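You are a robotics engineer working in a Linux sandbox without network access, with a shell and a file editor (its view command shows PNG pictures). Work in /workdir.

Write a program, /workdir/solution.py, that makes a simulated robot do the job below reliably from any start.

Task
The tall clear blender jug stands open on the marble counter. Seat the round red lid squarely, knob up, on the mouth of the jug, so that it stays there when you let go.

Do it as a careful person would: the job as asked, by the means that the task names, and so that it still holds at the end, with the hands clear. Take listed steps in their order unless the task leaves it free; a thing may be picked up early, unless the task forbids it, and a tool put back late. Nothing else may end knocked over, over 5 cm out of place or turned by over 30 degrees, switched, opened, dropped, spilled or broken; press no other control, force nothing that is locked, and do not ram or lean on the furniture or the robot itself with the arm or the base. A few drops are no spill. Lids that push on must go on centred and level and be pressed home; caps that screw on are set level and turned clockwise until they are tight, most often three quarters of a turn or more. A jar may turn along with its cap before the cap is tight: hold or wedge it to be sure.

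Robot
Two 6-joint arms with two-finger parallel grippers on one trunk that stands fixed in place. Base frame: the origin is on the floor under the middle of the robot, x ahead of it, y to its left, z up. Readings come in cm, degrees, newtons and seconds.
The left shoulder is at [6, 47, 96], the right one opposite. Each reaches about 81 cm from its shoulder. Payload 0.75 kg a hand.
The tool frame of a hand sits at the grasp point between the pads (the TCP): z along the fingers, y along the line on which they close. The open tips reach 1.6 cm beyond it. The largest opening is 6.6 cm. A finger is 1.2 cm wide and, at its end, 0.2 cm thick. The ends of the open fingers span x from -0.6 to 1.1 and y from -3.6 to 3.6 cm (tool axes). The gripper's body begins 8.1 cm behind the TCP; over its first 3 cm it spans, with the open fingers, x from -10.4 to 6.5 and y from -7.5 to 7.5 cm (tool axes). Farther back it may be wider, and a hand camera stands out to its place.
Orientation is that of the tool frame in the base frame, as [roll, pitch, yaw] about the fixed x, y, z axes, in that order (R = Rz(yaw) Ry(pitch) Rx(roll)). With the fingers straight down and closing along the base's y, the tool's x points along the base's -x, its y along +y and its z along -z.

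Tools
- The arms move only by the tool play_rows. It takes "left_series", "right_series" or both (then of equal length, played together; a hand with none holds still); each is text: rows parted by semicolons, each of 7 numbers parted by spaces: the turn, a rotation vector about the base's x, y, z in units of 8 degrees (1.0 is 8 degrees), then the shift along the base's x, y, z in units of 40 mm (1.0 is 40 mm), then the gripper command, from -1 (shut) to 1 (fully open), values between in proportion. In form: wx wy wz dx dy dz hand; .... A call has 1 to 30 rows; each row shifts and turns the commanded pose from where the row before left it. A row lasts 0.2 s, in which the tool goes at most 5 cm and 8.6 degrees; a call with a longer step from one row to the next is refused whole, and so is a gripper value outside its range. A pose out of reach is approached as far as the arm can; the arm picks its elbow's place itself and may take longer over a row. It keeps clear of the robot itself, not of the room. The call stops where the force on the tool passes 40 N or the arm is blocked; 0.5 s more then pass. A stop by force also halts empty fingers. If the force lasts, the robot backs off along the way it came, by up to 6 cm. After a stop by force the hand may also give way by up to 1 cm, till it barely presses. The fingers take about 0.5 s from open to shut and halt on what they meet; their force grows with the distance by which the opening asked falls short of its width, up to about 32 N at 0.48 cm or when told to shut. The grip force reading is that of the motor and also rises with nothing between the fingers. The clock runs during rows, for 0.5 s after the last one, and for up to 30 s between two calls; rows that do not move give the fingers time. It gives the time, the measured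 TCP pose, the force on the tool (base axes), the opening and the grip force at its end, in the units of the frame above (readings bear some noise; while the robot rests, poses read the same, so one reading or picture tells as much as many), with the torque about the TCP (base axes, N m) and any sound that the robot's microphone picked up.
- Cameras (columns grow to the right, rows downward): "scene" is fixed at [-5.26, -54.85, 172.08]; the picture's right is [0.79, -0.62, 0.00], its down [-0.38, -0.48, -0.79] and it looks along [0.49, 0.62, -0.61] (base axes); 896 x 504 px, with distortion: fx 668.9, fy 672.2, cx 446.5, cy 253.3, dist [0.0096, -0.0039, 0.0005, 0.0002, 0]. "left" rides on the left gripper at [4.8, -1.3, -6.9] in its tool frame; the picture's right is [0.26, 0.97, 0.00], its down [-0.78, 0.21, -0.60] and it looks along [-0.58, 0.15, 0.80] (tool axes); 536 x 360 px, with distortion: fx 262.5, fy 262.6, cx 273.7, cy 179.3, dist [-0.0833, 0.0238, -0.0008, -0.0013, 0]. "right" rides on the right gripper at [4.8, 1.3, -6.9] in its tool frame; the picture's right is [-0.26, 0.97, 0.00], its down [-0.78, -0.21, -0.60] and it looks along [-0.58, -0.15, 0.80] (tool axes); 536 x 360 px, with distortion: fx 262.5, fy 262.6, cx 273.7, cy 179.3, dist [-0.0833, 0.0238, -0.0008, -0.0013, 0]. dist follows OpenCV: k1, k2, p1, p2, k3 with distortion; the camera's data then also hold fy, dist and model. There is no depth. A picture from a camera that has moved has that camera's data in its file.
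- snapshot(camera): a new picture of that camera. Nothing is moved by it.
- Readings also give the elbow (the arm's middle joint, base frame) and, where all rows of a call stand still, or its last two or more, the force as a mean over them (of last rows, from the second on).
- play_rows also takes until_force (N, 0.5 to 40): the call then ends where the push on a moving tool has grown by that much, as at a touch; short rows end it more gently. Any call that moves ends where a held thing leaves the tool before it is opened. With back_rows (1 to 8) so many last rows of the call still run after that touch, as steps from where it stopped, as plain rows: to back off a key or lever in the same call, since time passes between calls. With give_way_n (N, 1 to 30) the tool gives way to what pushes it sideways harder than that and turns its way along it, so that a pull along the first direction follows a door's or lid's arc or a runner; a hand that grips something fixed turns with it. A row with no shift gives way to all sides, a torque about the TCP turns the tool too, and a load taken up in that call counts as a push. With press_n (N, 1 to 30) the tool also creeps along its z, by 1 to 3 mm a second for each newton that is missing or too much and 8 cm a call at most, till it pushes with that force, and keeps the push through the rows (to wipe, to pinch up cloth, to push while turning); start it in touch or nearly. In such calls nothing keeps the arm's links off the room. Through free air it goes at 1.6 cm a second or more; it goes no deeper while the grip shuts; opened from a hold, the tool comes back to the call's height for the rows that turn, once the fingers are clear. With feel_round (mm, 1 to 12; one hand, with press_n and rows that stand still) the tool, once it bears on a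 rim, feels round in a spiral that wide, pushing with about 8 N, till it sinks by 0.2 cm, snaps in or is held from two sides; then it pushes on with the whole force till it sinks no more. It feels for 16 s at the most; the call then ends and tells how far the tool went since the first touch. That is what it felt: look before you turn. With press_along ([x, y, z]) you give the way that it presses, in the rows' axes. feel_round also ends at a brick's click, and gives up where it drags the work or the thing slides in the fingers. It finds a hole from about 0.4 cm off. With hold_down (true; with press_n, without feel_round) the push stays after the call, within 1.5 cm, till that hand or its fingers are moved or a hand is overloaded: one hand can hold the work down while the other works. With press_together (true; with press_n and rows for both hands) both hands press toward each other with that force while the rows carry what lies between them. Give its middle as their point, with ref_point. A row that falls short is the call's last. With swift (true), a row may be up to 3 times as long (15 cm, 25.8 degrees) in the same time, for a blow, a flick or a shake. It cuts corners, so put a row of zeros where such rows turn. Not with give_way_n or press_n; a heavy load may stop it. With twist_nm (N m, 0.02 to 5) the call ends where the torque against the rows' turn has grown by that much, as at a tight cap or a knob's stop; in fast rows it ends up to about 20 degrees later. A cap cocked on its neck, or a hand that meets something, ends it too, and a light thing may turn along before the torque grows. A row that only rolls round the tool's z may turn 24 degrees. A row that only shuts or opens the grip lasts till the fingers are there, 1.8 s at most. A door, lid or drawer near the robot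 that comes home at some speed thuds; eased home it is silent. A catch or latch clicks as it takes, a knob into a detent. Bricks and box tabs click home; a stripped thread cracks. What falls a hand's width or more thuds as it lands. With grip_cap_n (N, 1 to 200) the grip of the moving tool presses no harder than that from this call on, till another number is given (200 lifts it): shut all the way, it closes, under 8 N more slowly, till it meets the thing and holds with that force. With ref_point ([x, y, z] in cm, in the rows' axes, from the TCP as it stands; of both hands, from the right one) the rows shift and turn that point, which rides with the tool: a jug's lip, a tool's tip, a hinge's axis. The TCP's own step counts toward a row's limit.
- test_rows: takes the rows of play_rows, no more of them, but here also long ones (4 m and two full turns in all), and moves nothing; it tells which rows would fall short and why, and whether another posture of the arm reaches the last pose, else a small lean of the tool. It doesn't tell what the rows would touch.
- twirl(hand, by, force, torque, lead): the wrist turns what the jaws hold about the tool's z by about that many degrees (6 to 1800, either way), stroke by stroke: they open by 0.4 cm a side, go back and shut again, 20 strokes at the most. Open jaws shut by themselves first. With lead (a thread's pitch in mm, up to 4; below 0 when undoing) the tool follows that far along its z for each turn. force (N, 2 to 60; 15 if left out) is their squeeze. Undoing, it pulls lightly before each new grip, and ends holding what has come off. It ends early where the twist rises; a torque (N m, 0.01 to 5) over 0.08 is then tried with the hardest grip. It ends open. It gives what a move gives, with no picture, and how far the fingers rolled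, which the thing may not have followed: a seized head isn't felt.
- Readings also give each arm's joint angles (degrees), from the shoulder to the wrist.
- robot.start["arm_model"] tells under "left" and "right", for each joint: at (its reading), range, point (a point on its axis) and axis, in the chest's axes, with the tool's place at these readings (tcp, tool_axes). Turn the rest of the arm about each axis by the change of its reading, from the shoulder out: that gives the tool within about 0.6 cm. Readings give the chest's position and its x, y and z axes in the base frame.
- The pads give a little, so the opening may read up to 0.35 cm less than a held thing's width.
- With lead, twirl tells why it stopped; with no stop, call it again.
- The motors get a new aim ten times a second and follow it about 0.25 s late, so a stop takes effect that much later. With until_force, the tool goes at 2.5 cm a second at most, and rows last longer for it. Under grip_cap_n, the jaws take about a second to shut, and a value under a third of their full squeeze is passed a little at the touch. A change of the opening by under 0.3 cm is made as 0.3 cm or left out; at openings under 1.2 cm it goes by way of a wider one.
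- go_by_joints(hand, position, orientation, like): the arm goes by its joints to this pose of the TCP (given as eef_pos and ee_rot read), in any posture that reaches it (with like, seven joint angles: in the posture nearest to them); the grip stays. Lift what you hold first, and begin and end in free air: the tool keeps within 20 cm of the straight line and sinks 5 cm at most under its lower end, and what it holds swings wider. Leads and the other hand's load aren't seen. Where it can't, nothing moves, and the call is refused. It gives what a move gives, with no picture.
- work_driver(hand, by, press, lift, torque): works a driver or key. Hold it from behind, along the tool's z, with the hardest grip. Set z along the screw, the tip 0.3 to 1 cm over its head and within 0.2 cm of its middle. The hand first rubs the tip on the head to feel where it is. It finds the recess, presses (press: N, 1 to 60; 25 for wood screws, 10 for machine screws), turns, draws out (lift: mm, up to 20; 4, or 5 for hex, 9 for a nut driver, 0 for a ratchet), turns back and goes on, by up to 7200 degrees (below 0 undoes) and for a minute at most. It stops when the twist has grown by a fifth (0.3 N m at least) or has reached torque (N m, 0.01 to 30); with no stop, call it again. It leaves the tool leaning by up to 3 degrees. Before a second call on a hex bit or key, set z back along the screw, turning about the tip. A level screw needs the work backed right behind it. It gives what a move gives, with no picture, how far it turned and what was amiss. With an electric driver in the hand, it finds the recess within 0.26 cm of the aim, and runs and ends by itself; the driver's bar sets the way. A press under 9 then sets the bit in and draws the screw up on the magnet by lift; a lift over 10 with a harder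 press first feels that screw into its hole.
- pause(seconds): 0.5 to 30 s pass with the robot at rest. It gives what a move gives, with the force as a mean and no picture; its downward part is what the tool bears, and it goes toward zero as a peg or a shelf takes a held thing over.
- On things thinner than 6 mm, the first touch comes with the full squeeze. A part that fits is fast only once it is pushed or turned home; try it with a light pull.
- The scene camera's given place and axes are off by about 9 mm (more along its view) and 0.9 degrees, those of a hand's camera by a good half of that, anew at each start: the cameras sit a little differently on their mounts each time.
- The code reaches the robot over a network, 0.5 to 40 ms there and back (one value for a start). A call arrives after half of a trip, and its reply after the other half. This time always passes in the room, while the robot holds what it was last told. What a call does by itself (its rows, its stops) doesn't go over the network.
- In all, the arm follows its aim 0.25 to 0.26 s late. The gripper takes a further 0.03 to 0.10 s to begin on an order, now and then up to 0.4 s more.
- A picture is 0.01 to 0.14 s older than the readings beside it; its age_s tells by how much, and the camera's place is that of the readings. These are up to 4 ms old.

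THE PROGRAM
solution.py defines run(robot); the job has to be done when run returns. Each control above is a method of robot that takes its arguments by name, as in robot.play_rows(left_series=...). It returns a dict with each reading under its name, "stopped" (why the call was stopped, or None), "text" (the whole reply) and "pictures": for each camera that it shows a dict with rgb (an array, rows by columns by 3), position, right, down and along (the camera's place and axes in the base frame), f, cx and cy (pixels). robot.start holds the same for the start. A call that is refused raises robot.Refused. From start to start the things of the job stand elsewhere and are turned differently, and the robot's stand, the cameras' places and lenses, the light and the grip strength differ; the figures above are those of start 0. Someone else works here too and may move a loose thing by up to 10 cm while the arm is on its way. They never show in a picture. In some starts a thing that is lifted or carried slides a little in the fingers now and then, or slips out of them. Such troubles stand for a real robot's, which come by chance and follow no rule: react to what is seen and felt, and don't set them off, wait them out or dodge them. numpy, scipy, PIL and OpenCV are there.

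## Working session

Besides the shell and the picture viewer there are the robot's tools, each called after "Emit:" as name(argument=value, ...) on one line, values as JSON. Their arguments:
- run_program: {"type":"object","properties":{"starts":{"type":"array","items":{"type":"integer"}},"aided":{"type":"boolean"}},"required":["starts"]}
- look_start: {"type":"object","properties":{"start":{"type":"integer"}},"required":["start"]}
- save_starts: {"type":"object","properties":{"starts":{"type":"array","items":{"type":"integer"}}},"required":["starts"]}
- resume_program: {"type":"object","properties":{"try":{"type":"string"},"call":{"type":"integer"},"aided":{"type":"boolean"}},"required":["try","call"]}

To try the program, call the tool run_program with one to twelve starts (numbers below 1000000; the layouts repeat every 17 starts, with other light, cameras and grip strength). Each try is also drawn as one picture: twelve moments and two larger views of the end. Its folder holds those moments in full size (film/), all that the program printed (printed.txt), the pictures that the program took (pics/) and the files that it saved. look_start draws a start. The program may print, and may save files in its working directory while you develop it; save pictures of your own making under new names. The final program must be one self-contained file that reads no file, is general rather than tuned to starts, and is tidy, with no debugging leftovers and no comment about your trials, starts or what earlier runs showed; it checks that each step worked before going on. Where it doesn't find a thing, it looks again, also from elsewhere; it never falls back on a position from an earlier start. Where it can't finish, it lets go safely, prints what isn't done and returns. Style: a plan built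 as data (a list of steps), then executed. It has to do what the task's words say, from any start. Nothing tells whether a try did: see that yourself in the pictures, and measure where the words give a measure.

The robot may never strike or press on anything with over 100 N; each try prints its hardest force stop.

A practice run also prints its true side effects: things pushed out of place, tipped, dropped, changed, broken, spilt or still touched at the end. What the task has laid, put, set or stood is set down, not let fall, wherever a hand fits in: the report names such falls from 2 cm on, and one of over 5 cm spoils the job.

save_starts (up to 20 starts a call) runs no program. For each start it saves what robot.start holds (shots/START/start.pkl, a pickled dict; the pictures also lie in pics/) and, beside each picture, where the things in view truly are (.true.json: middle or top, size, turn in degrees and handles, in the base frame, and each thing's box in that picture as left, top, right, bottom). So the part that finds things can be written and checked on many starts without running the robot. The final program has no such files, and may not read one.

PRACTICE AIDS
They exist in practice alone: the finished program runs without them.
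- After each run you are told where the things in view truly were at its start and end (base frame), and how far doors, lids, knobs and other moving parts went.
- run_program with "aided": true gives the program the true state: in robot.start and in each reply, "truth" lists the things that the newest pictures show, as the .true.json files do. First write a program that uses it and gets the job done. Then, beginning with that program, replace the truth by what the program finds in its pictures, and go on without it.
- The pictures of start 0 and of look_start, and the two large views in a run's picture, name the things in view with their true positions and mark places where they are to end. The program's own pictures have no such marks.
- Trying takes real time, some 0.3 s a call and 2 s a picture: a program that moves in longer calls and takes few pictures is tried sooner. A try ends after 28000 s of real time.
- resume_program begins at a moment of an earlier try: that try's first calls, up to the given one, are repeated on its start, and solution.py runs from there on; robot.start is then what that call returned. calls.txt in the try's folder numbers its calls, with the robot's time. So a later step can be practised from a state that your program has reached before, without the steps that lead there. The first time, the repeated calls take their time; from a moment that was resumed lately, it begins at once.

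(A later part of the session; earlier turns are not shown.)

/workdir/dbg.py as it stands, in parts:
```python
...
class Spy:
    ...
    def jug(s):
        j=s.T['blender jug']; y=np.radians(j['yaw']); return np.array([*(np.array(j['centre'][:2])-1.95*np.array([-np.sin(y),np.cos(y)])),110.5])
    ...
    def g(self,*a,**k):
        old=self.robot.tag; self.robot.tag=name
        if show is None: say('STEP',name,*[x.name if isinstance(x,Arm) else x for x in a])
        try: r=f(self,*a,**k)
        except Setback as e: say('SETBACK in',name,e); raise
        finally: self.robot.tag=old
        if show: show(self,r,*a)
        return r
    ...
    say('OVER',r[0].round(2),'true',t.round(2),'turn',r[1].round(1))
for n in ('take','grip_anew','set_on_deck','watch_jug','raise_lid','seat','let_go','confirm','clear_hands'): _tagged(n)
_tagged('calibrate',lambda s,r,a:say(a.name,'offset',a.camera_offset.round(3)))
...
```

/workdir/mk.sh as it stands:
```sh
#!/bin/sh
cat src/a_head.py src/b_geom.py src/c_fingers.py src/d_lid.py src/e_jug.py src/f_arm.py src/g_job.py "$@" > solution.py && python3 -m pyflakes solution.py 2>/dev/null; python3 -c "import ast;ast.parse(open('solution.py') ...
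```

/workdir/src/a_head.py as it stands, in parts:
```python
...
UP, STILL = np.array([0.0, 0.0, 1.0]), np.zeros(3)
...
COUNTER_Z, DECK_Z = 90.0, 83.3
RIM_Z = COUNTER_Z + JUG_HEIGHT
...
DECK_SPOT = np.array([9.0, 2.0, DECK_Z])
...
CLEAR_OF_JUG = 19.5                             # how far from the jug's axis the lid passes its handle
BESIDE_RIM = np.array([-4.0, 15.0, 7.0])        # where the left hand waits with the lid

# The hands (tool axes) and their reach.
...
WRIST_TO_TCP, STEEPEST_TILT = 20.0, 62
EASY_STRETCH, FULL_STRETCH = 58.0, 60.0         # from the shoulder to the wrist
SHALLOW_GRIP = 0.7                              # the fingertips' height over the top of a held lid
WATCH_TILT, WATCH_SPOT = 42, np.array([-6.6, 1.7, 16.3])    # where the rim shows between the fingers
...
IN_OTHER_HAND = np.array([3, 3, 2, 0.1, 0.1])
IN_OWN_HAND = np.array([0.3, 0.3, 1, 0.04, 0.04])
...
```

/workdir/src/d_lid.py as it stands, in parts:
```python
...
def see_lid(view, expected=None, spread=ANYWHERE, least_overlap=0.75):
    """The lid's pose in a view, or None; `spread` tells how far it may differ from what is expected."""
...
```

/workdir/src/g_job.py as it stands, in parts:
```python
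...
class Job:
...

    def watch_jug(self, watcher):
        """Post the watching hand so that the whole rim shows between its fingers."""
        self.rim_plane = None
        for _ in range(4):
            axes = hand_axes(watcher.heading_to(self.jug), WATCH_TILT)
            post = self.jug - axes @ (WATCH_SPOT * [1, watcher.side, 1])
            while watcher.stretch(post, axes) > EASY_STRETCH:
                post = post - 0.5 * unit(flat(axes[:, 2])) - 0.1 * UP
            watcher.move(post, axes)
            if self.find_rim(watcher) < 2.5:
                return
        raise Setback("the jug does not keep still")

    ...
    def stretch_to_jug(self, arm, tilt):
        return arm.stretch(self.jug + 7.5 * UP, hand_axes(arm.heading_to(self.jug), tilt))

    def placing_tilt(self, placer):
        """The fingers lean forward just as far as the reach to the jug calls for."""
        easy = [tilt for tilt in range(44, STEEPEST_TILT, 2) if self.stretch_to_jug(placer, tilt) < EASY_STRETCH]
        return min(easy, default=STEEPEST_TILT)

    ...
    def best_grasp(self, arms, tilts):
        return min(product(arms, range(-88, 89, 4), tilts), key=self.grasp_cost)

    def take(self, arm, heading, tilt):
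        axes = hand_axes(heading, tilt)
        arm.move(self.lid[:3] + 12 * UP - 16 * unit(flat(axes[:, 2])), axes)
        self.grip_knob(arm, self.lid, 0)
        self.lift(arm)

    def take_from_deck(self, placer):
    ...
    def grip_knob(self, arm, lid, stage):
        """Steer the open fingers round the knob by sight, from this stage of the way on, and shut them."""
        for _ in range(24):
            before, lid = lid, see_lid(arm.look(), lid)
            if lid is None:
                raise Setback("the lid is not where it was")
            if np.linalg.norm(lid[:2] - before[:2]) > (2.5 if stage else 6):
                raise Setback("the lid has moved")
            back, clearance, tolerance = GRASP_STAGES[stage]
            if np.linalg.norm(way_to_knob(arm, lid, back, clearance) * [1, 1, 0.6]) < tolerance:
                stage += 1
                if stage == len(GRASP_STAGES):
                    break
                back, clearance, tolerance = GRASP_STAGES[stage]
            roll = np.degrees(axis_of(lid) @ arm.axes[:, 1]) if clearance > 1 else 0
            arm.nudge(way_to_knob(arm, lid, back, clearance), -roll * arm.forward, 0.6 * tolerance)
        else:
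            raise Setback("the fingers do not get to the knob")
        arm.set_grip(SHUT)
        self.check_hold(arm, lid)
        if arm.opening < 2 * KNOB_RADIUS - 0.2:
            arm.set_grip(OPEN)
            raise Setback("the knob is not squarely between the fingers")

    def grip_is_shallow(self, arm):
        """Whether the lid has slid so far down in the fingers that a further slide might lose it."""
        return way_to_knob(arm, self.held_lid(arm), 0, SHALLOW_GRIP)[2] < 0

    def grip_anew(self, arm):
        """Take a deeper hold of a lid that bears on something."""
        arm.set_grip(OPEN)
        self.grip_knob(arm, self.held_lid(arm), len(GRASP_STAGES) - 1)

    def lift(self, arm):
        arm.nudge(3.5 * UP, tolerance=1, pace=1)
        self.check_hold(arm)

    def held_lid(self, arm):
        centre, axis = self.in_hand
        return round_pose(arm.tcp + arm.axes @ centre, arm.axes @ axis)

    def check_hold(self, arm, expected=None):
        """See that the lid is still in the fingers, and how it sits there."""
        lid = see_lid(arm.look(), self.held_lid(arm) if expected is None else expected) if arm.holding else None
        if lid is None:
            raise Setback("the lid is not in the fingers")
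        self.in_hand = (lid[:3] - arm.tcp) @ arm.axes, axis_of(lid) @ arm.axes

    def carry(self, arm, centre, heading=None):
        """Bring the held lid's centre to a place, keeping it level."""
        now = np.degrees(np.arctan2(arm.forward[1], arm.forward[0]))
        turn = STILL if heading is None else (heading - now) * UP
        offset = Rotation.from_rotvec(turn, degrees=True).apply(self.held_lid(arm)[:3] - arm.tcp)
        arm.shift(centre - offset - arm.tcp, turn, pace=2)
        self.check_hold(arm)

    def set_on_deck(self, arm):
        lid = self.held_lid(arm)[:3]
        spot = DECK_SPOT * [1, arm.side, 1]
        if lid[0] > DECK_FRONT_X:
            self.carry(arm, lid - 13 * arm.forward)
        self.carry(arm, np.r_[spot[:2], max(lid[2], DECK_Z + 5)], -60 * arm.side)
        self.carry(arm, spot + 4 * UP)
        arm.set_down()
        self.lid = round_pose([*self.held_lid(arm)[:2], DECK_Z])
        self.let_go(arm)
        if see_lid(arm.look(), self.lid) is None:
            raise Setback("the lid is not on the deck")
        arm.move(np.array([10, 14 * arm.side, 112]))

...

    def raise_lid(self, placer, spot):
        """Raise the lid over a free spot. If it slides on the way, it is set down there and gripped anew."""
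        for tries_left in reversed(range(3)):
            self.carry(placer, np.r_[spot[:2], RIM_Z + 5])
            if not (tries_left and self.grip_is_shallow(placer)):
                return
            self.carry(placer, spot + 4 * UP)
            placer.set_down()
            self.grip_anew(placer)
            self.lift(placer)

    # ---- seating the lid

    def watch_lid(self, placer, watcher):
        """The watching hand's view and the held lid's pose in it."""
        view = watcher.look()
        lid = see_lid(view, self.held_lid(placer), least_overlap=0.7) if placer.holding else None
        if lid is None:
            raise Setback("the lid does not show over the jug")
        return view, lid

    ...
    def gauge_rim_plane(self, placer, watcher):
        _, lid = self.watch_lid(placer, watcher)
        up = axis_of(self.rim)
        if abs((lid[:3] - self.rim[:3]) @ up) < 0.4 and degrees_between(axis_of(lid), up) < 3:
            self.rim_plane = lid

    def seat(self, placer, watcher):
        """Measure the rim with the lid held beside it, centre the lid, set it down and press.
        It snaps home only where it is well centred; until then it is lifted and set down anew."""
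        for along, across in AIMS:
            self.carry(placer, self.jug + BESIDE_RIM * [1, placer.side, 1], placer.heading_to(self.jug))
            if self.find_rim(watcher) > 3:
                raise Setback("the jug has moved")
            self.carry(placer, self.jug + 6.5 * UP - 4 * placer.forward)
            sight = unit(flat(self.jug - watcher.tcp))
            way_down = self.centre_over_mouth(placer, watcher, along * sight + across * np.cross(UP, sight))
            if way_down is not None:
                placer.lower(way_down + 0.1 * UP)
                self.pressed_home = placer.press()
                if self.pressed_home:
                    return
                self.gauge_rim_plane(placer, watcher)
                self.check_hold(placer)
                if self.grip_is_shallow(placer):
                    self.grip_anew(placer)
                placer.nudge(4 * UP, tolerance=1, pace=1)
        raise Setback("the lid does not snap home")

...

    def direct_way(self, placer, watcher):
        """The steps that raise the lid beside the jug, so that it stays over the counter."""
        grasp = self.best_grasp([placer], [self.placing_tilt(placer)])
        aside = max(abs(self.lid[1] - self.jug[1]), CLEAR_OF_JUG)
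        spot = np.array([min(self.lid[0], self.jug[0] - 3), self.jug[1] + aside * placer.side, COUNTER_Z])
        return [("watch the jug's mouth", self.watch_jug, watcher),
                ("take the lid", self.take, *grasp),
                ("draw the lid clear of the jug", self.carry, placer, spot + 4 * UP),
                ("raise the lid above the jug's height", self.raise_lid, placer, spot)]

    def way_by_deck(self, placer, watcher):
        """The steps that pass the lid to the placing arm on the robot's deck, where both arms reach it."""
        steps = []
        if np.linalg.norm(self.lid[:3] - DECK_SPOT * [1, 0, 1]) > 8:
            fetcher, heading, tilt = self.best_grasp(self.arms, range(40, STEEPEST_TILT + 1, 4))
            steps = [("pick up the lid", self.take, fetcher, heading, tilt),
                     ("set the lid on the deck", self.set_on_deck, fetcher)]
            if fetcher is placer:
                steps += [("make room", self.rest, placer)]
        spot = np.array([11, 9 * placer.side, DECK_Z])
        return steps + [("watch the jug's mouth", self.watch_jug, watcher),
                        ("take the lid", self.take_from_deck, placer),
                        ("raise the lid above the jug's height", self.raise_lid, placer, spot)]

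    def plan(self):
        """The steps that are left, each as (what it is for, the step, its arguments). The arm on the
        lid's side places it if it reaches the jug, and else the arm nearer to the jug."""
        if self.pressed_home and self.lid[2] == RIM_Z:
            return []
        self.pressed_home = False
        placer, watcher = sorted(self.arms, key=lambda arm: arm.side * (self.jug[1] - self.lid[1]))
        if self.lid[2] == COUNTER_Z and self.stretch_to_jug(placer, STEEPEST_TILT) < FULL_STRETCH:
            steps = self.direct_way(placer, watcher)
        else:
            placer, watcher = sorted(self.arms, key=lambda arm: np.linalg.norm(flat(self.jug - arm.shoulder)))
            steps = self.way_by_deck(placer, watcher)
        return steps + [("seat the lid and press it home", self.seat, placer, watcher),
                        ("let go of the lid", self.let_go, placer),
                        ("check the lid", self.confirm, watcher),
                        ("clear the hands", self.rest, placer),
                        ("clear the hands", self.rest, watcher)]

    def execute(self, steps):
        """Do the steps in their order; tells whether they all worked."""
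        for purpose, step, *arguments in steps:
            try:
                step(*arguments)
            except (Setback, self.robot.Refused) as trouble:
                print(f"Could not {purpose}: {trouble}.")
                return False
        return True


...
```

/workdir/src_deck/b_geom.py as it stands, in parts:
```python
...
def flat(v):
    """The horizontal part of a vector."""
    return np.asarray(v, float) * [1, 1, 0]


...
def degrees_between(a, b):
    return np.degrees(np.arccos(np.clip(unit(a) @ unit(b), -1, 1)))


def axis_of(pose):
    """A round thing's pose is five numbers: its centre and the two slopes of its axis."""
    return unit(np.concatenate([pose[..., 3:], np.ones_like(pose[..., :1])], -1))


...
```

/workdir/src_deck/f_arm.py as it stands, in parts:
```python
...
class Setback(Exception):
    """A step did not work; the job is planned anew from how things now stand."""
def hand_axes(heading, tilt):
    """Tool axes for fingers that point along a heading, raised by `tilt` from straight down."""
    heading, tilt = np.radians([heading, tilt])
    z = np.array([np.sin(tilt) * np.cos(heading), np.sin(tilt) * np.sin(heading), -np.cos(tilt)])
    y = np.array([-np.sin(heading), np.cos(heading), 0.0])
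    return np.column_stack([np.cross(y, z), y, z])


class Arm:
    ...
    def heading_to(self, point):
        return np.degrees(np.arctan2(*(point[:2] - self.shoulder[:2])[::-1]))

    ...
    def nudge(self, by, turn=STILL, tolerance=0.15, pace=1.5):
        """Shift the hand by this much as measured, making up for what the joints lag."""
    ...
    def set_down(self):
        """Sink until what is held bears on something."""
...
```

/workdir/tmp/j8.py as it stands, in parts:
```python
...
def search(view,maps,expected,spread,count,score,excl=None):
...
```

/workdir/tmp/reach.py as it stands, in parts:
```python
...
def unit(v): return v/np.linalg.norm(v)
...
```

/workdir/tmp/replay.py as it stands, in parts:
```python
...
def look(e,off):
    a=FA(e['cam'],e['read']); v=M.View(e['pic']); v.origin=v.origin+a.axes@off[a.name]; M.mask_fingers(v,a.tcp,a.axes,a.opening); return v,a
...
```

View /workdir/tmp/m.png

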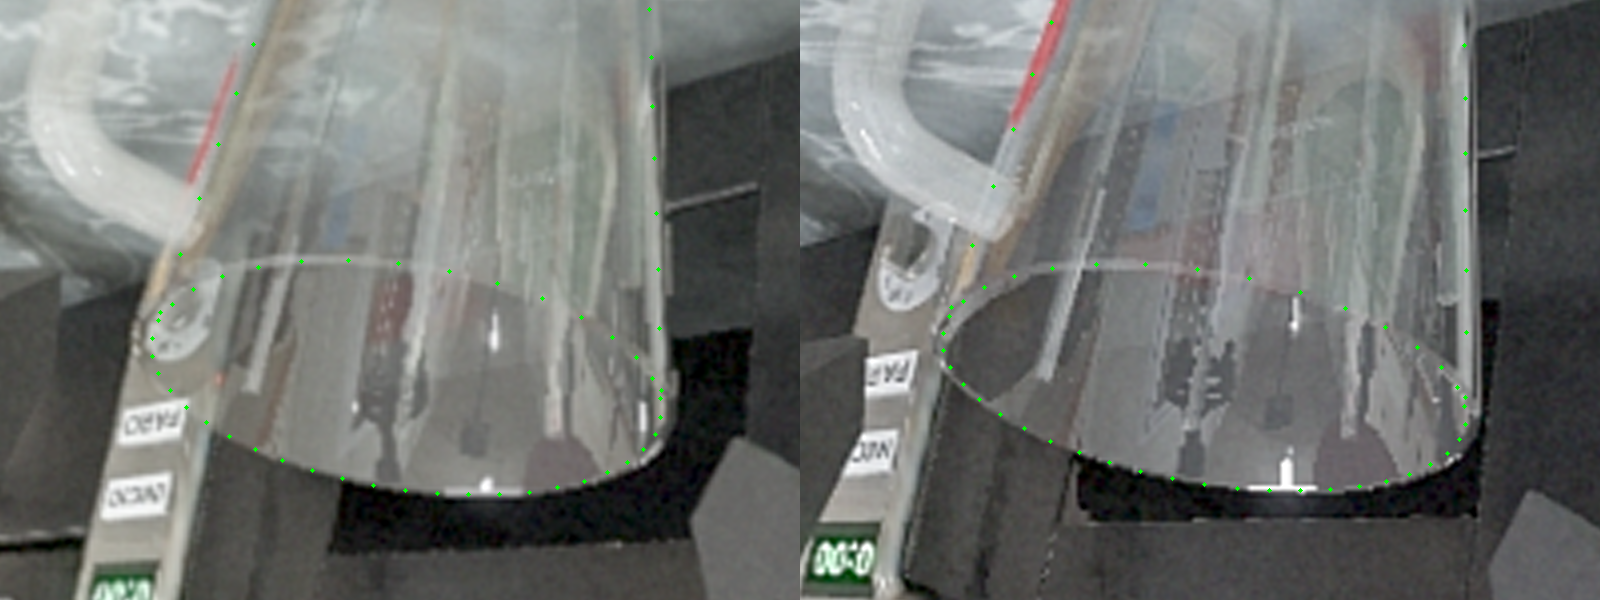

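```bash
cd /workdir && python3 - <<'E'
p='src/g_job.py'; s=open(p).read()
def rep(a,b,c=1):
    global s
    assert s.count(a)>=1,a
    s=s.replace(a,b)
def between(a,b,new):
    global s
    i=s.index(a); j=s.index(b,i); s=s[:i]+new+s[j:]
rep('''    def watch_jug(self, watcher):
        """Post the watching hand so that the whole rim shows between its fingers."""
        self.rim_plane = None
        for _ in range(4):
            axes = hand_axes(watcher.heading_to(self.jug), WATCH_TILT)
''','''    def watch_jug(self, watcher, heading):
        """Post the watching hand so that the whole rim shows between its fingers."""
        self.rim_plane, axes = None, hand_axes(heading, WATCH_TILT)
        for _ in range(4):
''')
rep('''        self.grip_knob(arm, self.lid, 0)
        self.lift(arm)
''','''        self.grip_knob(arm, self.lid, 0)
        self.hold_over(arm, self.held_lid(arm)[:3], 5)
''')
rep('''        self.check_hold(arm, lid)
        if arm.opening < 2''','''        self.note_hold(arm, lid)
        self.check_hold(arm)
        if arm.opening < 2''')
between("    def lift(self","    def held_lid","")
between("    def check_hold","    def carry",'''    def note_hold(self, arm, lid):
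        self.in_hand = (lid[:3] - arm.tcp) @ arm.axes, axis_of(lid) @ arm.axes

    def check_hold(self, arm):
        """Feel that the lid is still in the fingers, and see how it sits there unless glare hides it."""
        if not arm.holding:
            raise Setback("the lid is not in the fingers")
        lid = see_lid(arm.look(), self.held_lid(arm), IN_OWN_HAND)
        if lid is not None:
            self.note_hold(arm, lid)

''')
between("    def raise_lid","    # ---- seating","")
rep('''    def set_on_deck(self, arm):''','''    def hold_over(self, arm, spot, height):
        """Bring the lid to a height over a free spot. If it slides in the fingers on the way,
        it is set down there and gripped anew."""
        for tries_left in reversed(range(3)):
            self.carry(arm, spot + height * UP)
            if not (tries_left and self.grip_is_shallow(arm)):
                return
            self.carry(arm, spot + 4 * UP)
            arm.set_down()
            self.grip_anew(arm)

    def set_on_deck(self, arm):''')
rep("see_lid(view, self.held_lid(placer), least_overlap=0.7)","see_lid(view, self.held_lid(placer), IN_OTHER_HAND, 0.7)")
rep("@ up) < 0.4 and degrees_between(axis_of(lid), up) < 3","@ up) < 0.8 and degrees_between(axis_of(lid), up) < 3")
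rep("def seat(self, placer, watcher):","def seat(self, placer, watcher, beside):")
rep("self.jug + BESIDE_RIM * [1, placer.side, 1], placer.heading_to(self.jug))","self.jug + 7 * UP + beside, placer.heading_to(self.jug))")
rep("self.jug + 6.5 * UP - 4 * placer.forward","self.jug + 6 * UP - 2 * placer.forward")
rep("                placer.nudge(4 * UP, tolerance=1, pace=1)\n","                self.hold_over(placer, self.held_lid(placer)[:3], 5.5)\n")
between("    def direct_way","    def execute",'''    def direct_way(self, placer, watcher):
        """The steps by which one arm carries the lid to the jug, over the counter all the way."""
        grasp = self.best_grasp([placer], [self.placing_tilt(placer)])
        aside = max(abs(self.lid[1] - self.jug[1]), CLEAR_OF_JUG)
        spot = np.array([min(self.lid[0], self.jug[0] - 3), self.jug[1] + aside * placer.side, COUNTER_Z])
        beside = np.array([-3, 15 * placer.side, 0])
        return [("watch the jug's mouth", self.watch_jug, watcher, -20 * watcher.side),
                ("take the lid", self.take, *grasp),
                ("draw the lid clear of the jug", self.hold_over, placer, spot, 4),
                ("raise the lid", self.hold_over, placer, spot, RIM_Z + 5 - COUNTER_Z),
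                ("seat the lid and press it home", self.seat, placer, watcher, beside)]

    def way_by_deck(self, placer, watcher):
        """The steps by which the lid passes to the placing arm on the robot's deck, and on to the jug."""
        steps = []
        if np.linalg.norm(self.lid[:3] - DECK_SPOT * [1, 0, 1]) > 8:
            fetcher, heading, tilt = self.best_grasp(self.arms, range(40, STEEPEST_TILT + 1, 4))
            steps = [("pick up the lid", self.take, fetcher, heading, tilt),
                     ("set the lid on the deck", self.set_on_deck, fetcher)]
            if fetcher is placer:
                steps += [("make room", self.rest, placer)]
        spot = np.array([11, 6 * placer.side, DECK_Z])
        beside = 15 * unit(flat(placer.shoulder - self.jug))
        return steps + [("watch the jug's mouth", self.watch_jug, watcher, watcher.heading_to(self.jug)),
                        ("take the lid", self.take_from_deck, placer),
                        ("raise the lid", self.hold_over, placer, spot, RIM_Z + 5 - DECK_Z),
                        ("seat the lid and press it home", self.seat, placer, watcher, beside)]

    def plan(self):
        """The steps that are left, each as (what it is for, the step, its arguments). The arm on the
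        lid's side places it if it reaches the jug, and else the arm nearer to the jug."""
        if self.pressed_home and self.lid[2] == RIM_Z:
            return []
        self.pressed_home = False
        placer, watcher = sorted(self.arms, key=lambda arm: arm.side * (self.jug[1] - self.lid[1]))
        if self.lid[2] == COUNTER_Z and self.stretch_to_jug(placer, STEEPEST_TILT) < FULL_STRETCH:
            steps = self.direct_way(placer, watcher)
        else:
            placer, watcher = sorted(self.arms, key=lambda arm: np.linalg.norm(flat(self.jug - arm.shoulder)))
            steps = self.way_by_deck(placer, watcher)
        return steps + [("let go of the lid", self.let_go, placer),
                        ("check the lid", self.confirm, watcher),
                        ("clear the hands", self.rest, placer),
                        ("clear the hands", self.rest, watcher)]

''')
s=s.replace("[11, 6 * placer.side, DECK_Z]","[11, 9 * placer.side, DECK_Z]")
open(p,'w').write(s)
p='src/a_head.py'; s=open(p).read()
s=s.replace("BESIDE_RIM = np.array([-4.0, 15.0, 7.0])        # where the left hand waits with the lid\n","").replace("SHALLOW_GRIP = 0.7 ","SHALLOW_GRIP = 0.55").replace("0.55                              #","0.55                             #")
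open(p,'w').write(s)
s=open('dbg.py').read().replace("'raise_lid',","'hold_over',")
open('dbg.py','w').write(s)
E
./mk.sh dbg.py
cat > tmp/sum3.py <<'E'
import sys,re,glob
for d in sum((sorted(glob.glob(a)) for a in sys.argv[1:]),[]):
    out=[]; over=None
    for l in open(d+'/trace.txt'):
        w=l.split()
        if l.startswith('STEP take'): out.append('| take %s %s %s:'%(w[2][0],w[3],w[4]))
        elif l.startswith('STEP grip_anew'): out.append('REGRIP')
        elif l.startswith('STEP seat'): out.append('seat')
        elif l.startswith('HOLD'): out.append('%.1f'%-float(re.search(r'miss \[(.*?)\]',l).group(1).split()[2]))
        elif l.startswith('OVER'):
            v=[[float(x) for x in g.split()] for g in re.findall(r'\[(.*?)\]',l)]; over=v; out.append('o')
        elif l.startswith('MOUTH'): out.append('FAILEDPRESS(true %.2f %.2f; plane %s)'%(*over[1][:2],'no' if 'None' in l else 'yes'))
        elif l.startswith('SETBACK') and not (out and out[-1].startswith('SB')): out.append('SB<%s>'%' '.join(w[2:])[:70])
        elif 'HEARD snap' in l: out.append('SNAP(true %.2f %.2f; J4 %s; Fz %s)'%(*over[1][:2],re.search(r'J \[(\d+)',l).group(1),re.search(r'F \[.*?, .*?, (.*?)\]',l).group(1)))
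        elif 'passed its limit' in l: out.append('40N')
    print(d[5:],' '.join(out))
E
```

```text
(no output)
```

Emit:
run_program(starts=[4,11,6,13,16,7], aided=true)

```text
start 4: the program ran to its end; ended at 95 s after 99 calls; force stops 0; side effects: none; picture: runs/023_start4/film.png
truly, at the start (base frame, cm): blender lid middle [44.3, -14.0, 92.0], turned -11.0 degrees; blender jug middle [44.9, 2.9, 100.3], turned 89.0 degrees; wine bottle middle [45.5, -44.5, 106.3], turned -90.0 degrees; wine cooler middle [45.5, -44.5, 99.5], turned -90.0 degrees; kitchen roll middle [45.0, -32.0, 102.7], turned -90.0 degrees; kitchen roll stand middle [45.0, -32.0, 106.7], turned -90.0 degrees; pale green towel middle [45.3, 46.5, 90.7], its own corners [[36.8, 68.2, 90.7], [36.8, 24.8, 90.7], [53.8, 24.9, 90.7], [53.7, 68.1, 90.7]], 100% lying open; white tray middle [45.3, 47.5, 91.3], turned -90.0 degrees; air fryer timer middle [59.7, -44.5, 114.0], turned to 0.0 degrees (shut 0.0, open 240.0); mini oven door middle [58.3, 46.2, 106.1], turned to 0.0 degrees (shut 0.0, open 80.0); air fryer heat dial middle [59.7, -34.5, 114.0], turned to 0.0 degrees (shut 0.0, open 270.0); sandwich press switch middle [61.0, 35.0, 119.1], turned to -0.0 degrees (shut 0.0, open 20.0); mini oven heat dial middle [57.2, 25.7, 111.0], turned to 0.0 degrees (shut 0.0, open 250.0); mini oven mode dial middle [57.2, 25.7, 104.0], turned to 0.0 degrees (shut 0.0, open 120.0); mini oven timer middle [57.2, 25.7, 97.0], turned to 0.0 degrees (shut 0.0, open 240.0); microwave start key middle [57.6, -19.8, 106.5], slid to -0.0 (shut 0.0, open 0.3)
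truly, at the end (base frame, cm): blender lid middle [46.8, 3.0, 112.5], turned 41.0 degrees; blender jug middle [44.8, 3.0, 100.3], turned 90.0 degrees; kitchen roll middle [45.0, -32.0, 102.7], turned -90.0 degrees; kitchen roll stand middle [45.0, -32.0, 106.7], turned -90.0 degrees; wine bottle cap middle [45.5, -44.5, 121.1], turned -90.0 degrees; wine bottle middle [45.5, -44.5, 106.3], turned -90.0 degrees; wine cooler middle [45.5, -44.5, 99.5], turned -90.0 degrees
truly, parts that move: air fryer timer turns from 0 (shut) to 240 (open) degrees: 0 at the start, 0 to 0 on the way, 0 at the end; mini oven door turns from 0 (shut) to 80 (open) degrees: 0 at the start, 0 to 0 on the way, 0 at the end; air fryer heat dial turns from 0 (shut) to 270 (open) degrees: 0 at the start, 0 to 0 on the way, 0 at the end; sandwich press switch turns from 0 (shut) to 20 (open) degrees: -0 at the start, -0 to -0 on the way, -0 at the end; mini oven heat dial turns from 0 (shut) to 250 (open) degrees: 0 at the start, 0 to 0 on the way, 0 at the end; mini oven mode dial turns from 0 (shut) to 120 (open) degrees: 0 at the start, 0 to 0 on the way, 0 at the end; mini oven timer turns from 0 (shut) to 240 (open) degrees: 0 at the start, 0 to 0 on the way, 0 at the end; microwave start key slides from 0 (shut) to 3 (open) mm: -0 at the start, -0 to -0 on the way, -0 at the end
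The lid is pressed home on the jug.

start 11: the program ran to its end; ended at 90 s after 82 calls; force stops 0; side effects: none; picture: runs/023_start11/film.png
truly, at the start (base frame, cm): blender lid middle [48.9, -16.4, 92.0], turned -93.0 degrees; blender jug middle [43.1, 6.4, 100.3], turned 97.0 degrees; wine bottle cap middle [45.5, -44.5, 121.1], turned -90.0 degrees; wine bottle middle [45.5, -44.5, 106.3], turned -90.0 degrees; wine cooler middle [45.5, -44.5, 99.5], turned -90.0 degrees; kitchen roll middle [45.0, -32.0, 102.7], turned -90.0 degrees; kitchen roll stand middle [45.0, -32.0, 106.7], turned -90.0 degrees; pale green towel middle [45.3, 46.5, 90.7], its own corners [[36.8, 68.2, 90.7], [36.8, 24.8, 90.7], [53.8, 24.9, 90.7], [53.7, 68.1, 90.7]], 100% lying open; white tray middle [45.3, 47.5, 91.3], turned -90.0 degrees; air fryer timer middle [59.7, -44.5, 114.0], turned to 0.0 degrees (shut 0.0, open 240.0); mini oven door middle [58.3, 46.2, 106.1], turned to 0.0 degrees (shut 0.0, open 80.0); air fryer heat dial middle [59.7, -34.5, 114.0], turned to 0.0 degrees (shut 0.0, open 270.0); sandwich press switch middle [61.0, 35.0, 119.1], turned to -0.0 degrees (shut 0.0, open 20.0); mini oven heat dial middle [57.2, 25.7, 111.0], turned to 0.0 degrees (shut 0.0, open 250.0); mini oven mode dial middle [57.2, 25.7, 104.0], turned to 0.0 degrees (shut 0.0, open 120.0); mini oven timer middle [57.2, 25.7, 97.0], turned to 0.0 degrees (shut 0.0, open 240.0)
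truly, at the end (base frame, cm): blender lid middle [45.0, 6.7, 112.5], turned -38.0 degrees; blender jug middle [43.1, 6.4, 100.3], turned 97.0 degrees; kitchen roll middle [45.0, -32.0, 102.7], turned -90.0 degrees; kitchen roll stand middle [45.0, -32.0, 106.7], turned -90.0 degrees; wine bottle cap middle [45.5, -44.5, 121.1], turned -90.0 degrees; wine bottle middle [45.5, -44.5, 106.3], turned -90.0 degrees; wine cooler middle [45.5, -44.5, 99.5], turned -90.0 degrees; pale green towel middle [45.3, 46.5, 90.7], its own corners [[36.8, 68.2, 90.7], [36.8, 24.8, 90.7], [53.8, 24.9, 90.7], [53.7, 68.1, 90.7]], 100% lying open; white tray middle [45.3, 47.5, 91.3], turned -90.0 degrees
truly, parts that move: air fryer timer turns from 0 (shut) to 240 (open) degrees: 0 at the start, 0 to 0 on the way, 0 at the end; mini oven door turns from 0 (shut) to 80 (open) degrees: 0 at the start, 0 to 0 on the way, 0 at the end; air fryer heat dial turns from 0 (shut) to 270 (open) degrees: 0 at the start, 0 to 0 on the way, 0 at the end; sandwich press switch turns from 0 (shut) to 20 (open) degrees: -0 at the start, -0 to -0 on the way, -0 at the end; mini oven heat dial turns from 0 (shut) to 250 (open) degrees: 0 at the start, 0 to 0 on the way, 0 at the end; mini oven mode dial turns from 0 (shut) to 120 (open) degrees: 0 at the start, 0 to 0 on the way, 0 at the end; mini oven timer turns from 0 (shut) to 240 (open) degrees: 0 at the start, 0 to 0 on the way, 0 at the end; sandwich press lid turns from 0 (shut) to 48 (open) degrees: -0 at the start, -0 to -0 on the way, -0 at the end
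The lid is pressed home on the jug.

start 6: the program ran to its end; ended at 202 s after 214 calls; force stops 1, the hardest at 40 N; side effects: none; picture: runs/023_start6/film.png
truly, at the start (base frame, cm): blender lid middle [38.8, -19.9, 92.0], turned -101.0 degrees; blender jug middle [42.0, 1.6, 100.3], turned 169.0 degrees; wine bottle cap middle [40.5, -49.5, 121.1], turned -90.0 degrees; wine bottle middle [40.5, -49.5, 106.3], turned -90.0 degrees; kitchen roll middle [40.0, -37.0, 102.7], turned -90.0 degrees; wine cooler middle [40.5, -49.5, 99.5], turned -90.0 degrees; kitchen roll stand middle [40.0, -37.0, 106.7], turned -90.0 degrees; air fryer timer middle [54.7, -49.5, 114.0], turned to 0.0 degrees (shut 0.0, open 240.0); mini oven door middle [53.3, 41.2, 106.1], turned to 0.0 degrees (shut 0.0, open 80.0); air fryer heat dial middle [54.7, -39.5, 114.0], turned to 0.0 degrees (shut 0.0, open 270.0); pale green towel middle [40.3, 41.5, 90.7], its own corners [[31.8, 63.2, 90.7], [31.8, 19.8, 90.7], [48.8, 19.9, 90.7], [48.7, 63.1, 90.7]], 100% lying open; white tray middle [40.3, 42.5, 91.3], turned -90.0 degrees; microwave start key middle [52.6, -24.8, 106.5], slid to -0.0 (shut 0.0, open 0.3); microwave stop key middle [52.6, -24.8, 102.5], slid to -0.0 (shut 0.0, open 0.3); mini oven heat dial middle [52.2, 20.7, 111.0], turned to 0.0 degrees (shut 0.0, open 250.0); air fryer basket middle [61.4, -44.5, 97.8], slid to 0.0 (shut 0.0, open 19.0)
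truly, at the end (base frame, cm): blender lid middle [42.3, 3.5, 112.5], turned -46.0 degrees; blender jug middle [42.0, 1.6, 100.3], turned 169.0 degrees; kitchen roll middle [40.0, -37.0, 102.7], turned -90.0 degrees; kitchen roll stand middle [40.0, -37.0, 106.7], turned -90.0 degrees; wine bottle cap middle [40.5, -49.5, 121.1], turned -90.0 degrees; wine bottle middle [40.5, -49.5, 106.3], turned -90.0 degrees; pale green towel middle [40.3, 41.5, 90.7], its own corners [[31.8, 63.2, 90.7], [31.8, 19.8, 90.7], [48.8, 19.9, 90.7], [48.7, 63.1, 90.7]], 100% lying open; white tray middle [40.3, 42.5, 91.3], turned -90.0 degrees; wine cooler middle [40.5, -49.5, 99.5], turned -90.0 degrees; mini oven heat dial middle [52.2, 20.7, 111.0], turned to 0.0 degrees (shut 0.0, open 250.0); microwave start key middle [52.6, -24.8, 106.5], slid to -0.0 (shut 0.0, open 0.3); mini oven mode dial middle [52.2, 20.7, 104.0], turned to 0.0 degrees (shut 0.0, open 120.0); microwave stop key middle [52.6, -24.8, 102.5], slid to -0.0 (shut 0.0, open 0.3); mini oven timer middle [52.2, 20.7, 97.0], turned to 0.0 degrees (shut 0.0, open 240.0); mini oven door middle [53.3, 41.2, 106.1], turned to 0.0 degrees (shut 0.0, open 80.0)
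truly, parts that move: air fryer timer turns from 0 (shut) to 240 (open) degrees: 0 at the start, 0 to 0 on the way, 0 at the end; mini oven door turns from 0 (shut) to 80 (open) degrees: 0 at the start, 0 to 0 on the way, 0 at the end; air fryer heat dial turns from 0 (shut) to 270 (open) degrees: 0 at the start, 0 to 0 on the way, 0 at the end; microwave start key slides from 0 (shut) to 3 (open) mm: -0 at the start, -0 to -0 on the way, -0 at the end; microwave stop key slides from 0 (shut) to 3 (open) mm: -0 at the start, -0 to -0 on the way, -0 at the end; mini oven heat dial turns from 0 (shut) to 250 (open) degrees: 0 at the start, 0 to 0 on the way, 0 at the end; air fryer basket slides from 0 (shut) to 190 (open) mm: 0 at the start, 0 to 0 on the way, 0 at the end; mini oven mode dial turns from 0 (shut) to 120 (open) degrees: 0 at the start, 0 to 0 on the way, 0 at the end
Could not set the lid on the deck: the right arm stopped in row 6 (right hand): the held thing left the tool; the commanded pose is now the measured one.
Could not pick up the lid: the right arm stopped in row 3 (right hand): the held thing left the tool; the commanded pose is now the measured one.
The lid is pressed home on the jug.

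start 13: the program ran to its end; ended at 201 s after 148 calls; force stops 0; side effects: blender lid on the floor; blender lid was dropped, not set down; picture: runs/023_start13/film.png
truly, at the start (base frame, cm): blender lid middle [43.4, -14.6, 92.0], turned 175.0 degrees; blender jug middle [44.0, 5.2, 100.3], turned 166.0 degrees; wine bottle cap middle [45.5, -49.5, 121.1], turned -90.0 degrees; wine bottle middle [45.5, -49.5, 106.3], turned -90.0 degrees; kitchen roll middle [45.0, -37.0, 102.7], turned -90.0 degrees; wine cooler middle [45.5, -49.5, 99.5], turned -90.0 degrees; kitchen roll stand middle [45.0, -37.0, 106.7], turned -90.0 degrees; pale green towel middle [45.3, 41.5, 90.7], its own corners [[36.8, 63.2, 90.7], [36.8, 19.8, 90.7], [53.8, 19.9, 90.7], [53.7, 63.1, 90.7]], 100% lying open; air fryer timer middle [59.7, -49.5, 114.0], turned to 0.0 degrees (shut 0.0, open 240.0); white tray middle [45.3, 42.5, 91.3], turned -90.0 degrees; mini oven door middle [58.3, 41.2, 106.1], turned to 0.0 degrees (shut 0.0, open 80.0); air fryer heat dial middle [59.7, -39.5, 114.0], turned to 0.0 degrees (shut 0.0, open 270.0); sandwich press switch middle [61.0, 30.0, 119.1], turned to -0.0 degrees (shut 0.0, open 20.0); microwave start key middle [57.6, -24.8, 106.5], slid to -0.0 (shut 0.0, open 0.3); microwave stop key middle [57.6, -24.8, 102.5], slid to -0.0 (shut 0.0, open 0.3); mini oven heat dial middle [57.2, 20.7, 111.0], turned to 0.0 degrees (shut 0.0, open 250.0)
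truly, at the end (base frame, cm): blender jug middle [44.0, 5.2, 100.3], turned 166.0 degrees; kitchen roll middle [45.0, -37.0, 102.7], turned -90.0 degrees; kitchen roll stand middle [45.0, -37.0, 106.7], turned -90.0 degrees; wine bottle cap middle [45.5, -49.5, 121.1], turned -90.0 degrees; wine bottle middle [45.5, -49.5, 106.3], turned -90.0 degrees; wine cooler middle [45.5, -49.5, 99.5], turned -90.0 degrees; pale green towel middle [45.3, 41.5, 90.7], its own corners [[36.8, 63.2, 90.7], [36.8, 19.8, 90.7], [53.8, 19.9, 90.7], [53.7, 63.1, 90.7]], 100% lying open; white tray middle [45.3, 42.5, 91.3], turned -90.0 degrees
truly, parts that move: air fryer timer turns from 0 (shut) to 240 (open) degrees: 0 at the start, 0 to 0 on the way, 0 at the end; mini oven door turns from 0 (shut) to 80 (open) degrees: 0 at the start, 0 to 0 on the way, 0 at the end; air fryer heat dial turns from 0 (shut) to 270 (open) degrees: 0 at the start, 0 to 0 on the way, 0 at the end; sandwich press switch turns from 0 (shut) to 20 (open) degrees: -0 at the start, -0 to -0 on the way, -0 at the end; microwave start key slides from 0 (shut) to 3 (open) mm: -0 at the start, -0 to -0 on the way, -0 at the end; microwave stop key slides from 0 (shut) to 3 (open) mm: -0 at the start, -0 to -0 on the way, -0 at the end; mini oven heat dial turns from 0 (shut) to 250 (open) degrees: 0 at the start, 0 to 0 on the way, 0 at the end; mini oven mode dial turns from 0 (shut) to 120 (open) degrees: 0 at the start, 0 to 0 on the way, 0 at the end
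Could not set the lid on the deck: the right arm stopped in row 7 (right hand): the held thing left the tool; the commanded pose is now the measured one.
Could not find the lid and the jug: the lid is nowhere in sight.
Could not find the lid and the jug: the lid is nowhere in sight.
Could not find the lid and the jug: the lid is nowhere in sight.
Could not find the lid and the jug: the lid is nowhere in sight.
Could not find the lid and the jug: the lid is nowhere in sight.
Not done: the lid is not seated on the jug.

start 16: the program ran to its end; ended at 248 s after 240 calls; force stops 2, the hardest at 40 N; side effects: none; picture: runs/023_start16/film.png
truly, at the start (base frame, cm): blender lid middle [44.2, -10.6, 92.0], turned 178.0 degrees; blender jug middle [45.5, 9.2, 100.3], turned -16.0 degrees; wine bottle middle [45.5, -44.5, 106.3], turned -90.0 degrees; wine cooler middle [45.5, -44.5, 99.5], turned -90.0 degrees; kitchen roll middle [45.0, -32.0, 102.7], turned -90.0 degrees; kitchen roll stand middle [45.0, -32.0, 106.7], turned -90.0 degrees; pale green towel middle [45.3, 46.5, 90.7], its own corners [[36.8, 68.2, 90.7], [36.8, 24.8, 90.7], [53.8, 24.9, 90.7], [53.7, 68.1, 90.7]], 100% lying open; white tray middle [45.3, 47.5, 91.3], turned -90.0 degrees; mini oven door middle [58.3, 46.2, 106.1], turned to 0.0 degrees (shut 0.0, open 80.0); air fryer heat dial middle [59.7, -34.5, 114.0], turned to 0.0 degrees (shut 0.0, open 270.0); sandwich press switch middle [61.0, 35.0, 119.1], turned to -0.0 degrees (shut 0.0, open 20.0); mini oven heat dial middle [57.2, 25.7, 111.0], turned to 0.0 degrees (shut 0.0, open 250.0); mini oven mode dial middle [57.2, 25.7, 104.0], turned to 0.0 degrees (shut 0.0, open 120.0); mini oven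 timer middle [57.2, 25.7, 97.0], turned to 0.0 degrees (shut 0.0, open 240.0); microwave start key middle [57.6, -19.8, 106.5], slid to -0.0 (shut 0.0, open 0.3); microwave stop key middle [57.6, -19.8, 102.5], slid to -0.0 (shut 0.0, open 0.3)
truly, at the end (base frame, cm): blender lid middle [45.0, 7.3, 112.5], turned -136.0 degrees; blender jug middle [45.6, 9.1, 100.3], turned -17.0 degrees; kitchen roll middle [45.0, -32.0, 102.7], turned -90.0 degrees; wine bottle cap middle [45.5, -44.5, 121.1], turned -90.0 degrees; kitchen roll stand middle [45.0, -32.0, 106.7], turned -90.0 degrees; wine bottle middle [45.5, -44.5, 106.3], turned -90.0 degrees; wine cooler middle [45.5, -44.5, 99.5], turned -90.0 degrees; pale green towel middle [45.3, 46.5, 90.7], its own corners [[36.8, 68.2, 90.7], [36.8, 24.8, 90.7], [53.8, 24.9, 90.7], [53.7, 68.1, 90.7]], 100% lying open
truly, parts that move: mini oven door turns from 0 (shut) to 80 (open) degrees: 0 at the start, 0 to 0 on the way, 0 at the end; air fryer heat dial turns from 0 (shut) to 270 (open) degrees: 0 at the start, 0 to 0 on the way, 0 at the end; sandwich press switch turns from 0 (shut) to 20 (open) degrees: -0 at the start, -0 to -0 on the way, -0 at the end; mini oven heat dial turns from 0 (shut) to 250 (open) degrees: 0 at the start, 0 to 0 on the way, 0 at the end; mini oven mode dial turns from 0 (shut) to 120 (open) degrees: 0 at the start, 0 to 0 on the way, 0 at the end; mini oven timer turns from 0 (shut) to 240 (open) degrees: 0 at the start, 0 to 0 on the way, 0 at the end; microwave start key slides from 0 (shut) to 3 (open) mm: -0 at the start, -0 to -0 on the way, -0 at the end; microwave stop key slides from 0 (shut) to 3 (open) mm: -0 at the start, -0 to -0 on the way, -0 at the end
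Could not take the lid: the lid has moved.
Could not draw the lid clear of the jug: the right arm stopped in row 2 (right hand): the held thing left the tool; the commanded pose is now the measured one.
Could not raise the lid: the right arm stopped in row 2 (right hand): the held thing left the tool; the commanded pose is now the measured one.
The lid is pressed home on the jug.

start 7: the program ran to its end; ended at 143 s after 152 calls; force stops 1, the hardest at 40 N; side effects: none; picture: runs/023_start7/film.png
truly, at the start (base frame, cm): blender lid middle [48.6, -7.3, 92.0], turned 86.0 degrees; blender jug middle [47.9, 8.0, 100.3], turned -90.0 degrees; wine bottle middle [45.5, -44.5, 106.3], turned -90.0 degrees; wine cooler middle [45.5, -44.5, 99.5], turned -90.0 degrees; kitchen roll middle [45.0, -32.0, 102.7], turned -90.0 degrees; kitchen roll stand middle [45.0, -32.0, 106.7], turned -90.0 degrees; pale green towel middle [45.3, 46.5, 90.7], its own corners [[36.8, 68.2, 90.7], [36.8, 24.8, 90.7], [53.8, 24.9, 90.7], [53.7, 68.1, 90.7]], 100% lying open; white tray middle [45.3, 47.5, 91.3], turned -90.0 degrees; mini oven door middle [58.3, 46.2, 106.1], turned to 0.0 degrees (shut 0.0, open 80.0); air fryer heat dial middle [59.7, -34.5, 114.0], turned to 0.0 degrees (shut 0.0, open 270.0); sandwich press switch middle [61.0, 35.0, 119.1], turned to -0.0 degrees (shut 0.0, open 20.0); mini oven heat dial middle [57.2, 25.7, 111.0], turned to 0.0 degrees (shut 0.0, open 250.0); mini oven mode dial middle [57.2, 25.7, 104.0], turned to 0.0 degrees (shut 0.0, open 120.0); mini oven timer middle [57.2, 25.7, 97.0], turned to 0.0 degrees (shut 0.0, open 240.0); microwave start key middle [57.6, -19.8, 106.5], slid to -0.0 (shut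 0.0, open 0.3); microwave stop key middle [57.6, -19.8, 102.5], slid to -0.0 (shut 0.0, open 0.3)
truly, at the end (base frame, cm): blender lid middle [45.9, 8.0, 112.5], turned 120.0 degrees; blender jug middle [47.9, 7.9, 100.3], turned -92.0 degrees; kitchen roll middle [45.0, -32.0, 102.7], turned -90.0 degrees; kitchen roll stand middle [45.0, -32.0, 106.7], turned -90.0 degrees; wine bottle middle [45.5, -44.5, 106.3], turned -90.0 degrees; wine cooler middle [45.5, -44.5, 99.5], turned -90.0 degrees
truly, parts that move: mini oven door turns from 0 (shut) to 80 (open) degrees: 0 at the start, 0 to 0 on the way, 0 at the end; air fryer heat dial turns from 0 (shut) to 270 (open) degrees: 0 at the start, 0 to 0 on the way, 0 at the end; sandwich press switch turns from 0 (shut) to 20 (open) degrees: -0 at the start, -0 to -0 on the way, -0 at the end; mini oven heat dial turns from 0 (shut) to 250 (open) degrees: 0 at the start, 0 to 0 on the way, 0 at the end; mini oven mode dial turns from 0 (shut) to 120 (open) degrees: 0 at the start, 0 to 0 on the way, 0 at the end; mini oven timer turns from 0 (shut) to 240 (open) degrees: 0 at the start, 0 to 0 on the way, 0 at the end; microwave start key slides from 0 (shut) to 3 (open) mm: -0 at the start, -0 to -0 on the way, -0 at the end; microwave stop key slides from 0 (shut) to 3 (open) mm: -0 at the start, -0 to -0 on the way, -0 at the end
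The lid is pressed home on the jug.
```

```bash
cd /workdir && python3 tmp/sum3.py 'runs/023_*'
```

```text
023_start11 | take r 0 62: 0.1 0.1 0.1 0.1 seat 0.1 0.2 o o o SNAP(true -0.34 0.16; J4 52; Fz 16.2)
023_start13 | take r 0 40: 0.2 0.1 SB<set_on_deck the right arm stopped in row 7 (right hand): the held thin>
023_start16 | take r 0 60: SB<take the lid has moved> | take r 0 60: 0.2 0.2 SB<hold_over the right arm stopped in row 2 (right hand): the held thing > | take r 0 60: 0.2 0.2 0.2 SB<hold_over the right arm stopped in row 2 (right hand): the held thing > | take r 0 60: 0.1 0.1 0.1 0.1 seat 0.1 0.2 o o o 40N FAILEDPRESS(true 0.34 -0.23; plane yes) 0.0 0.1 1.1 1.1 o o o SNAP(true -0.16 -0.13; J4 40; Fz 33.1) 40N
023_start4 | take r 0 60: 0.2 0.2 0.2 0.2 seat 0.4 0.5 o o o o SNAP(true -0.25 -0.07; J4 64; Fz 19.0)
023_start6 | take r 0 40: 0.4 0.4 SB<set_on_deck the right arm stopped in row 6 (right hand): the held thin> | take r 0 40: 0.2 SB<hold_over the right arm stopped in row 3 (right hand): the held thing > | take r 0 52: 0.2 0.2 0.2 0.2 seat 0.9 0.9 o o o 40N FAILEDPRESS(true 0.73 -0.21; plane yes) 1.3 REGRIP 0.2 0.2 0.2 0.6 o o o SNAP(true -0.27 -0.01; J4 55; Fz 26.1)
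023_start7 | take r 20 62: 0.2 0.2 0.3 0.3 seat 0.3 0.3 o o o 40N FAILEDPRESS(true 0.45 -0.30; plane yes) 0.2 0.2 0.2 0.3 o o o o SNAP(true 0.05 -0.03; J4 44; Fz 12.8)
```

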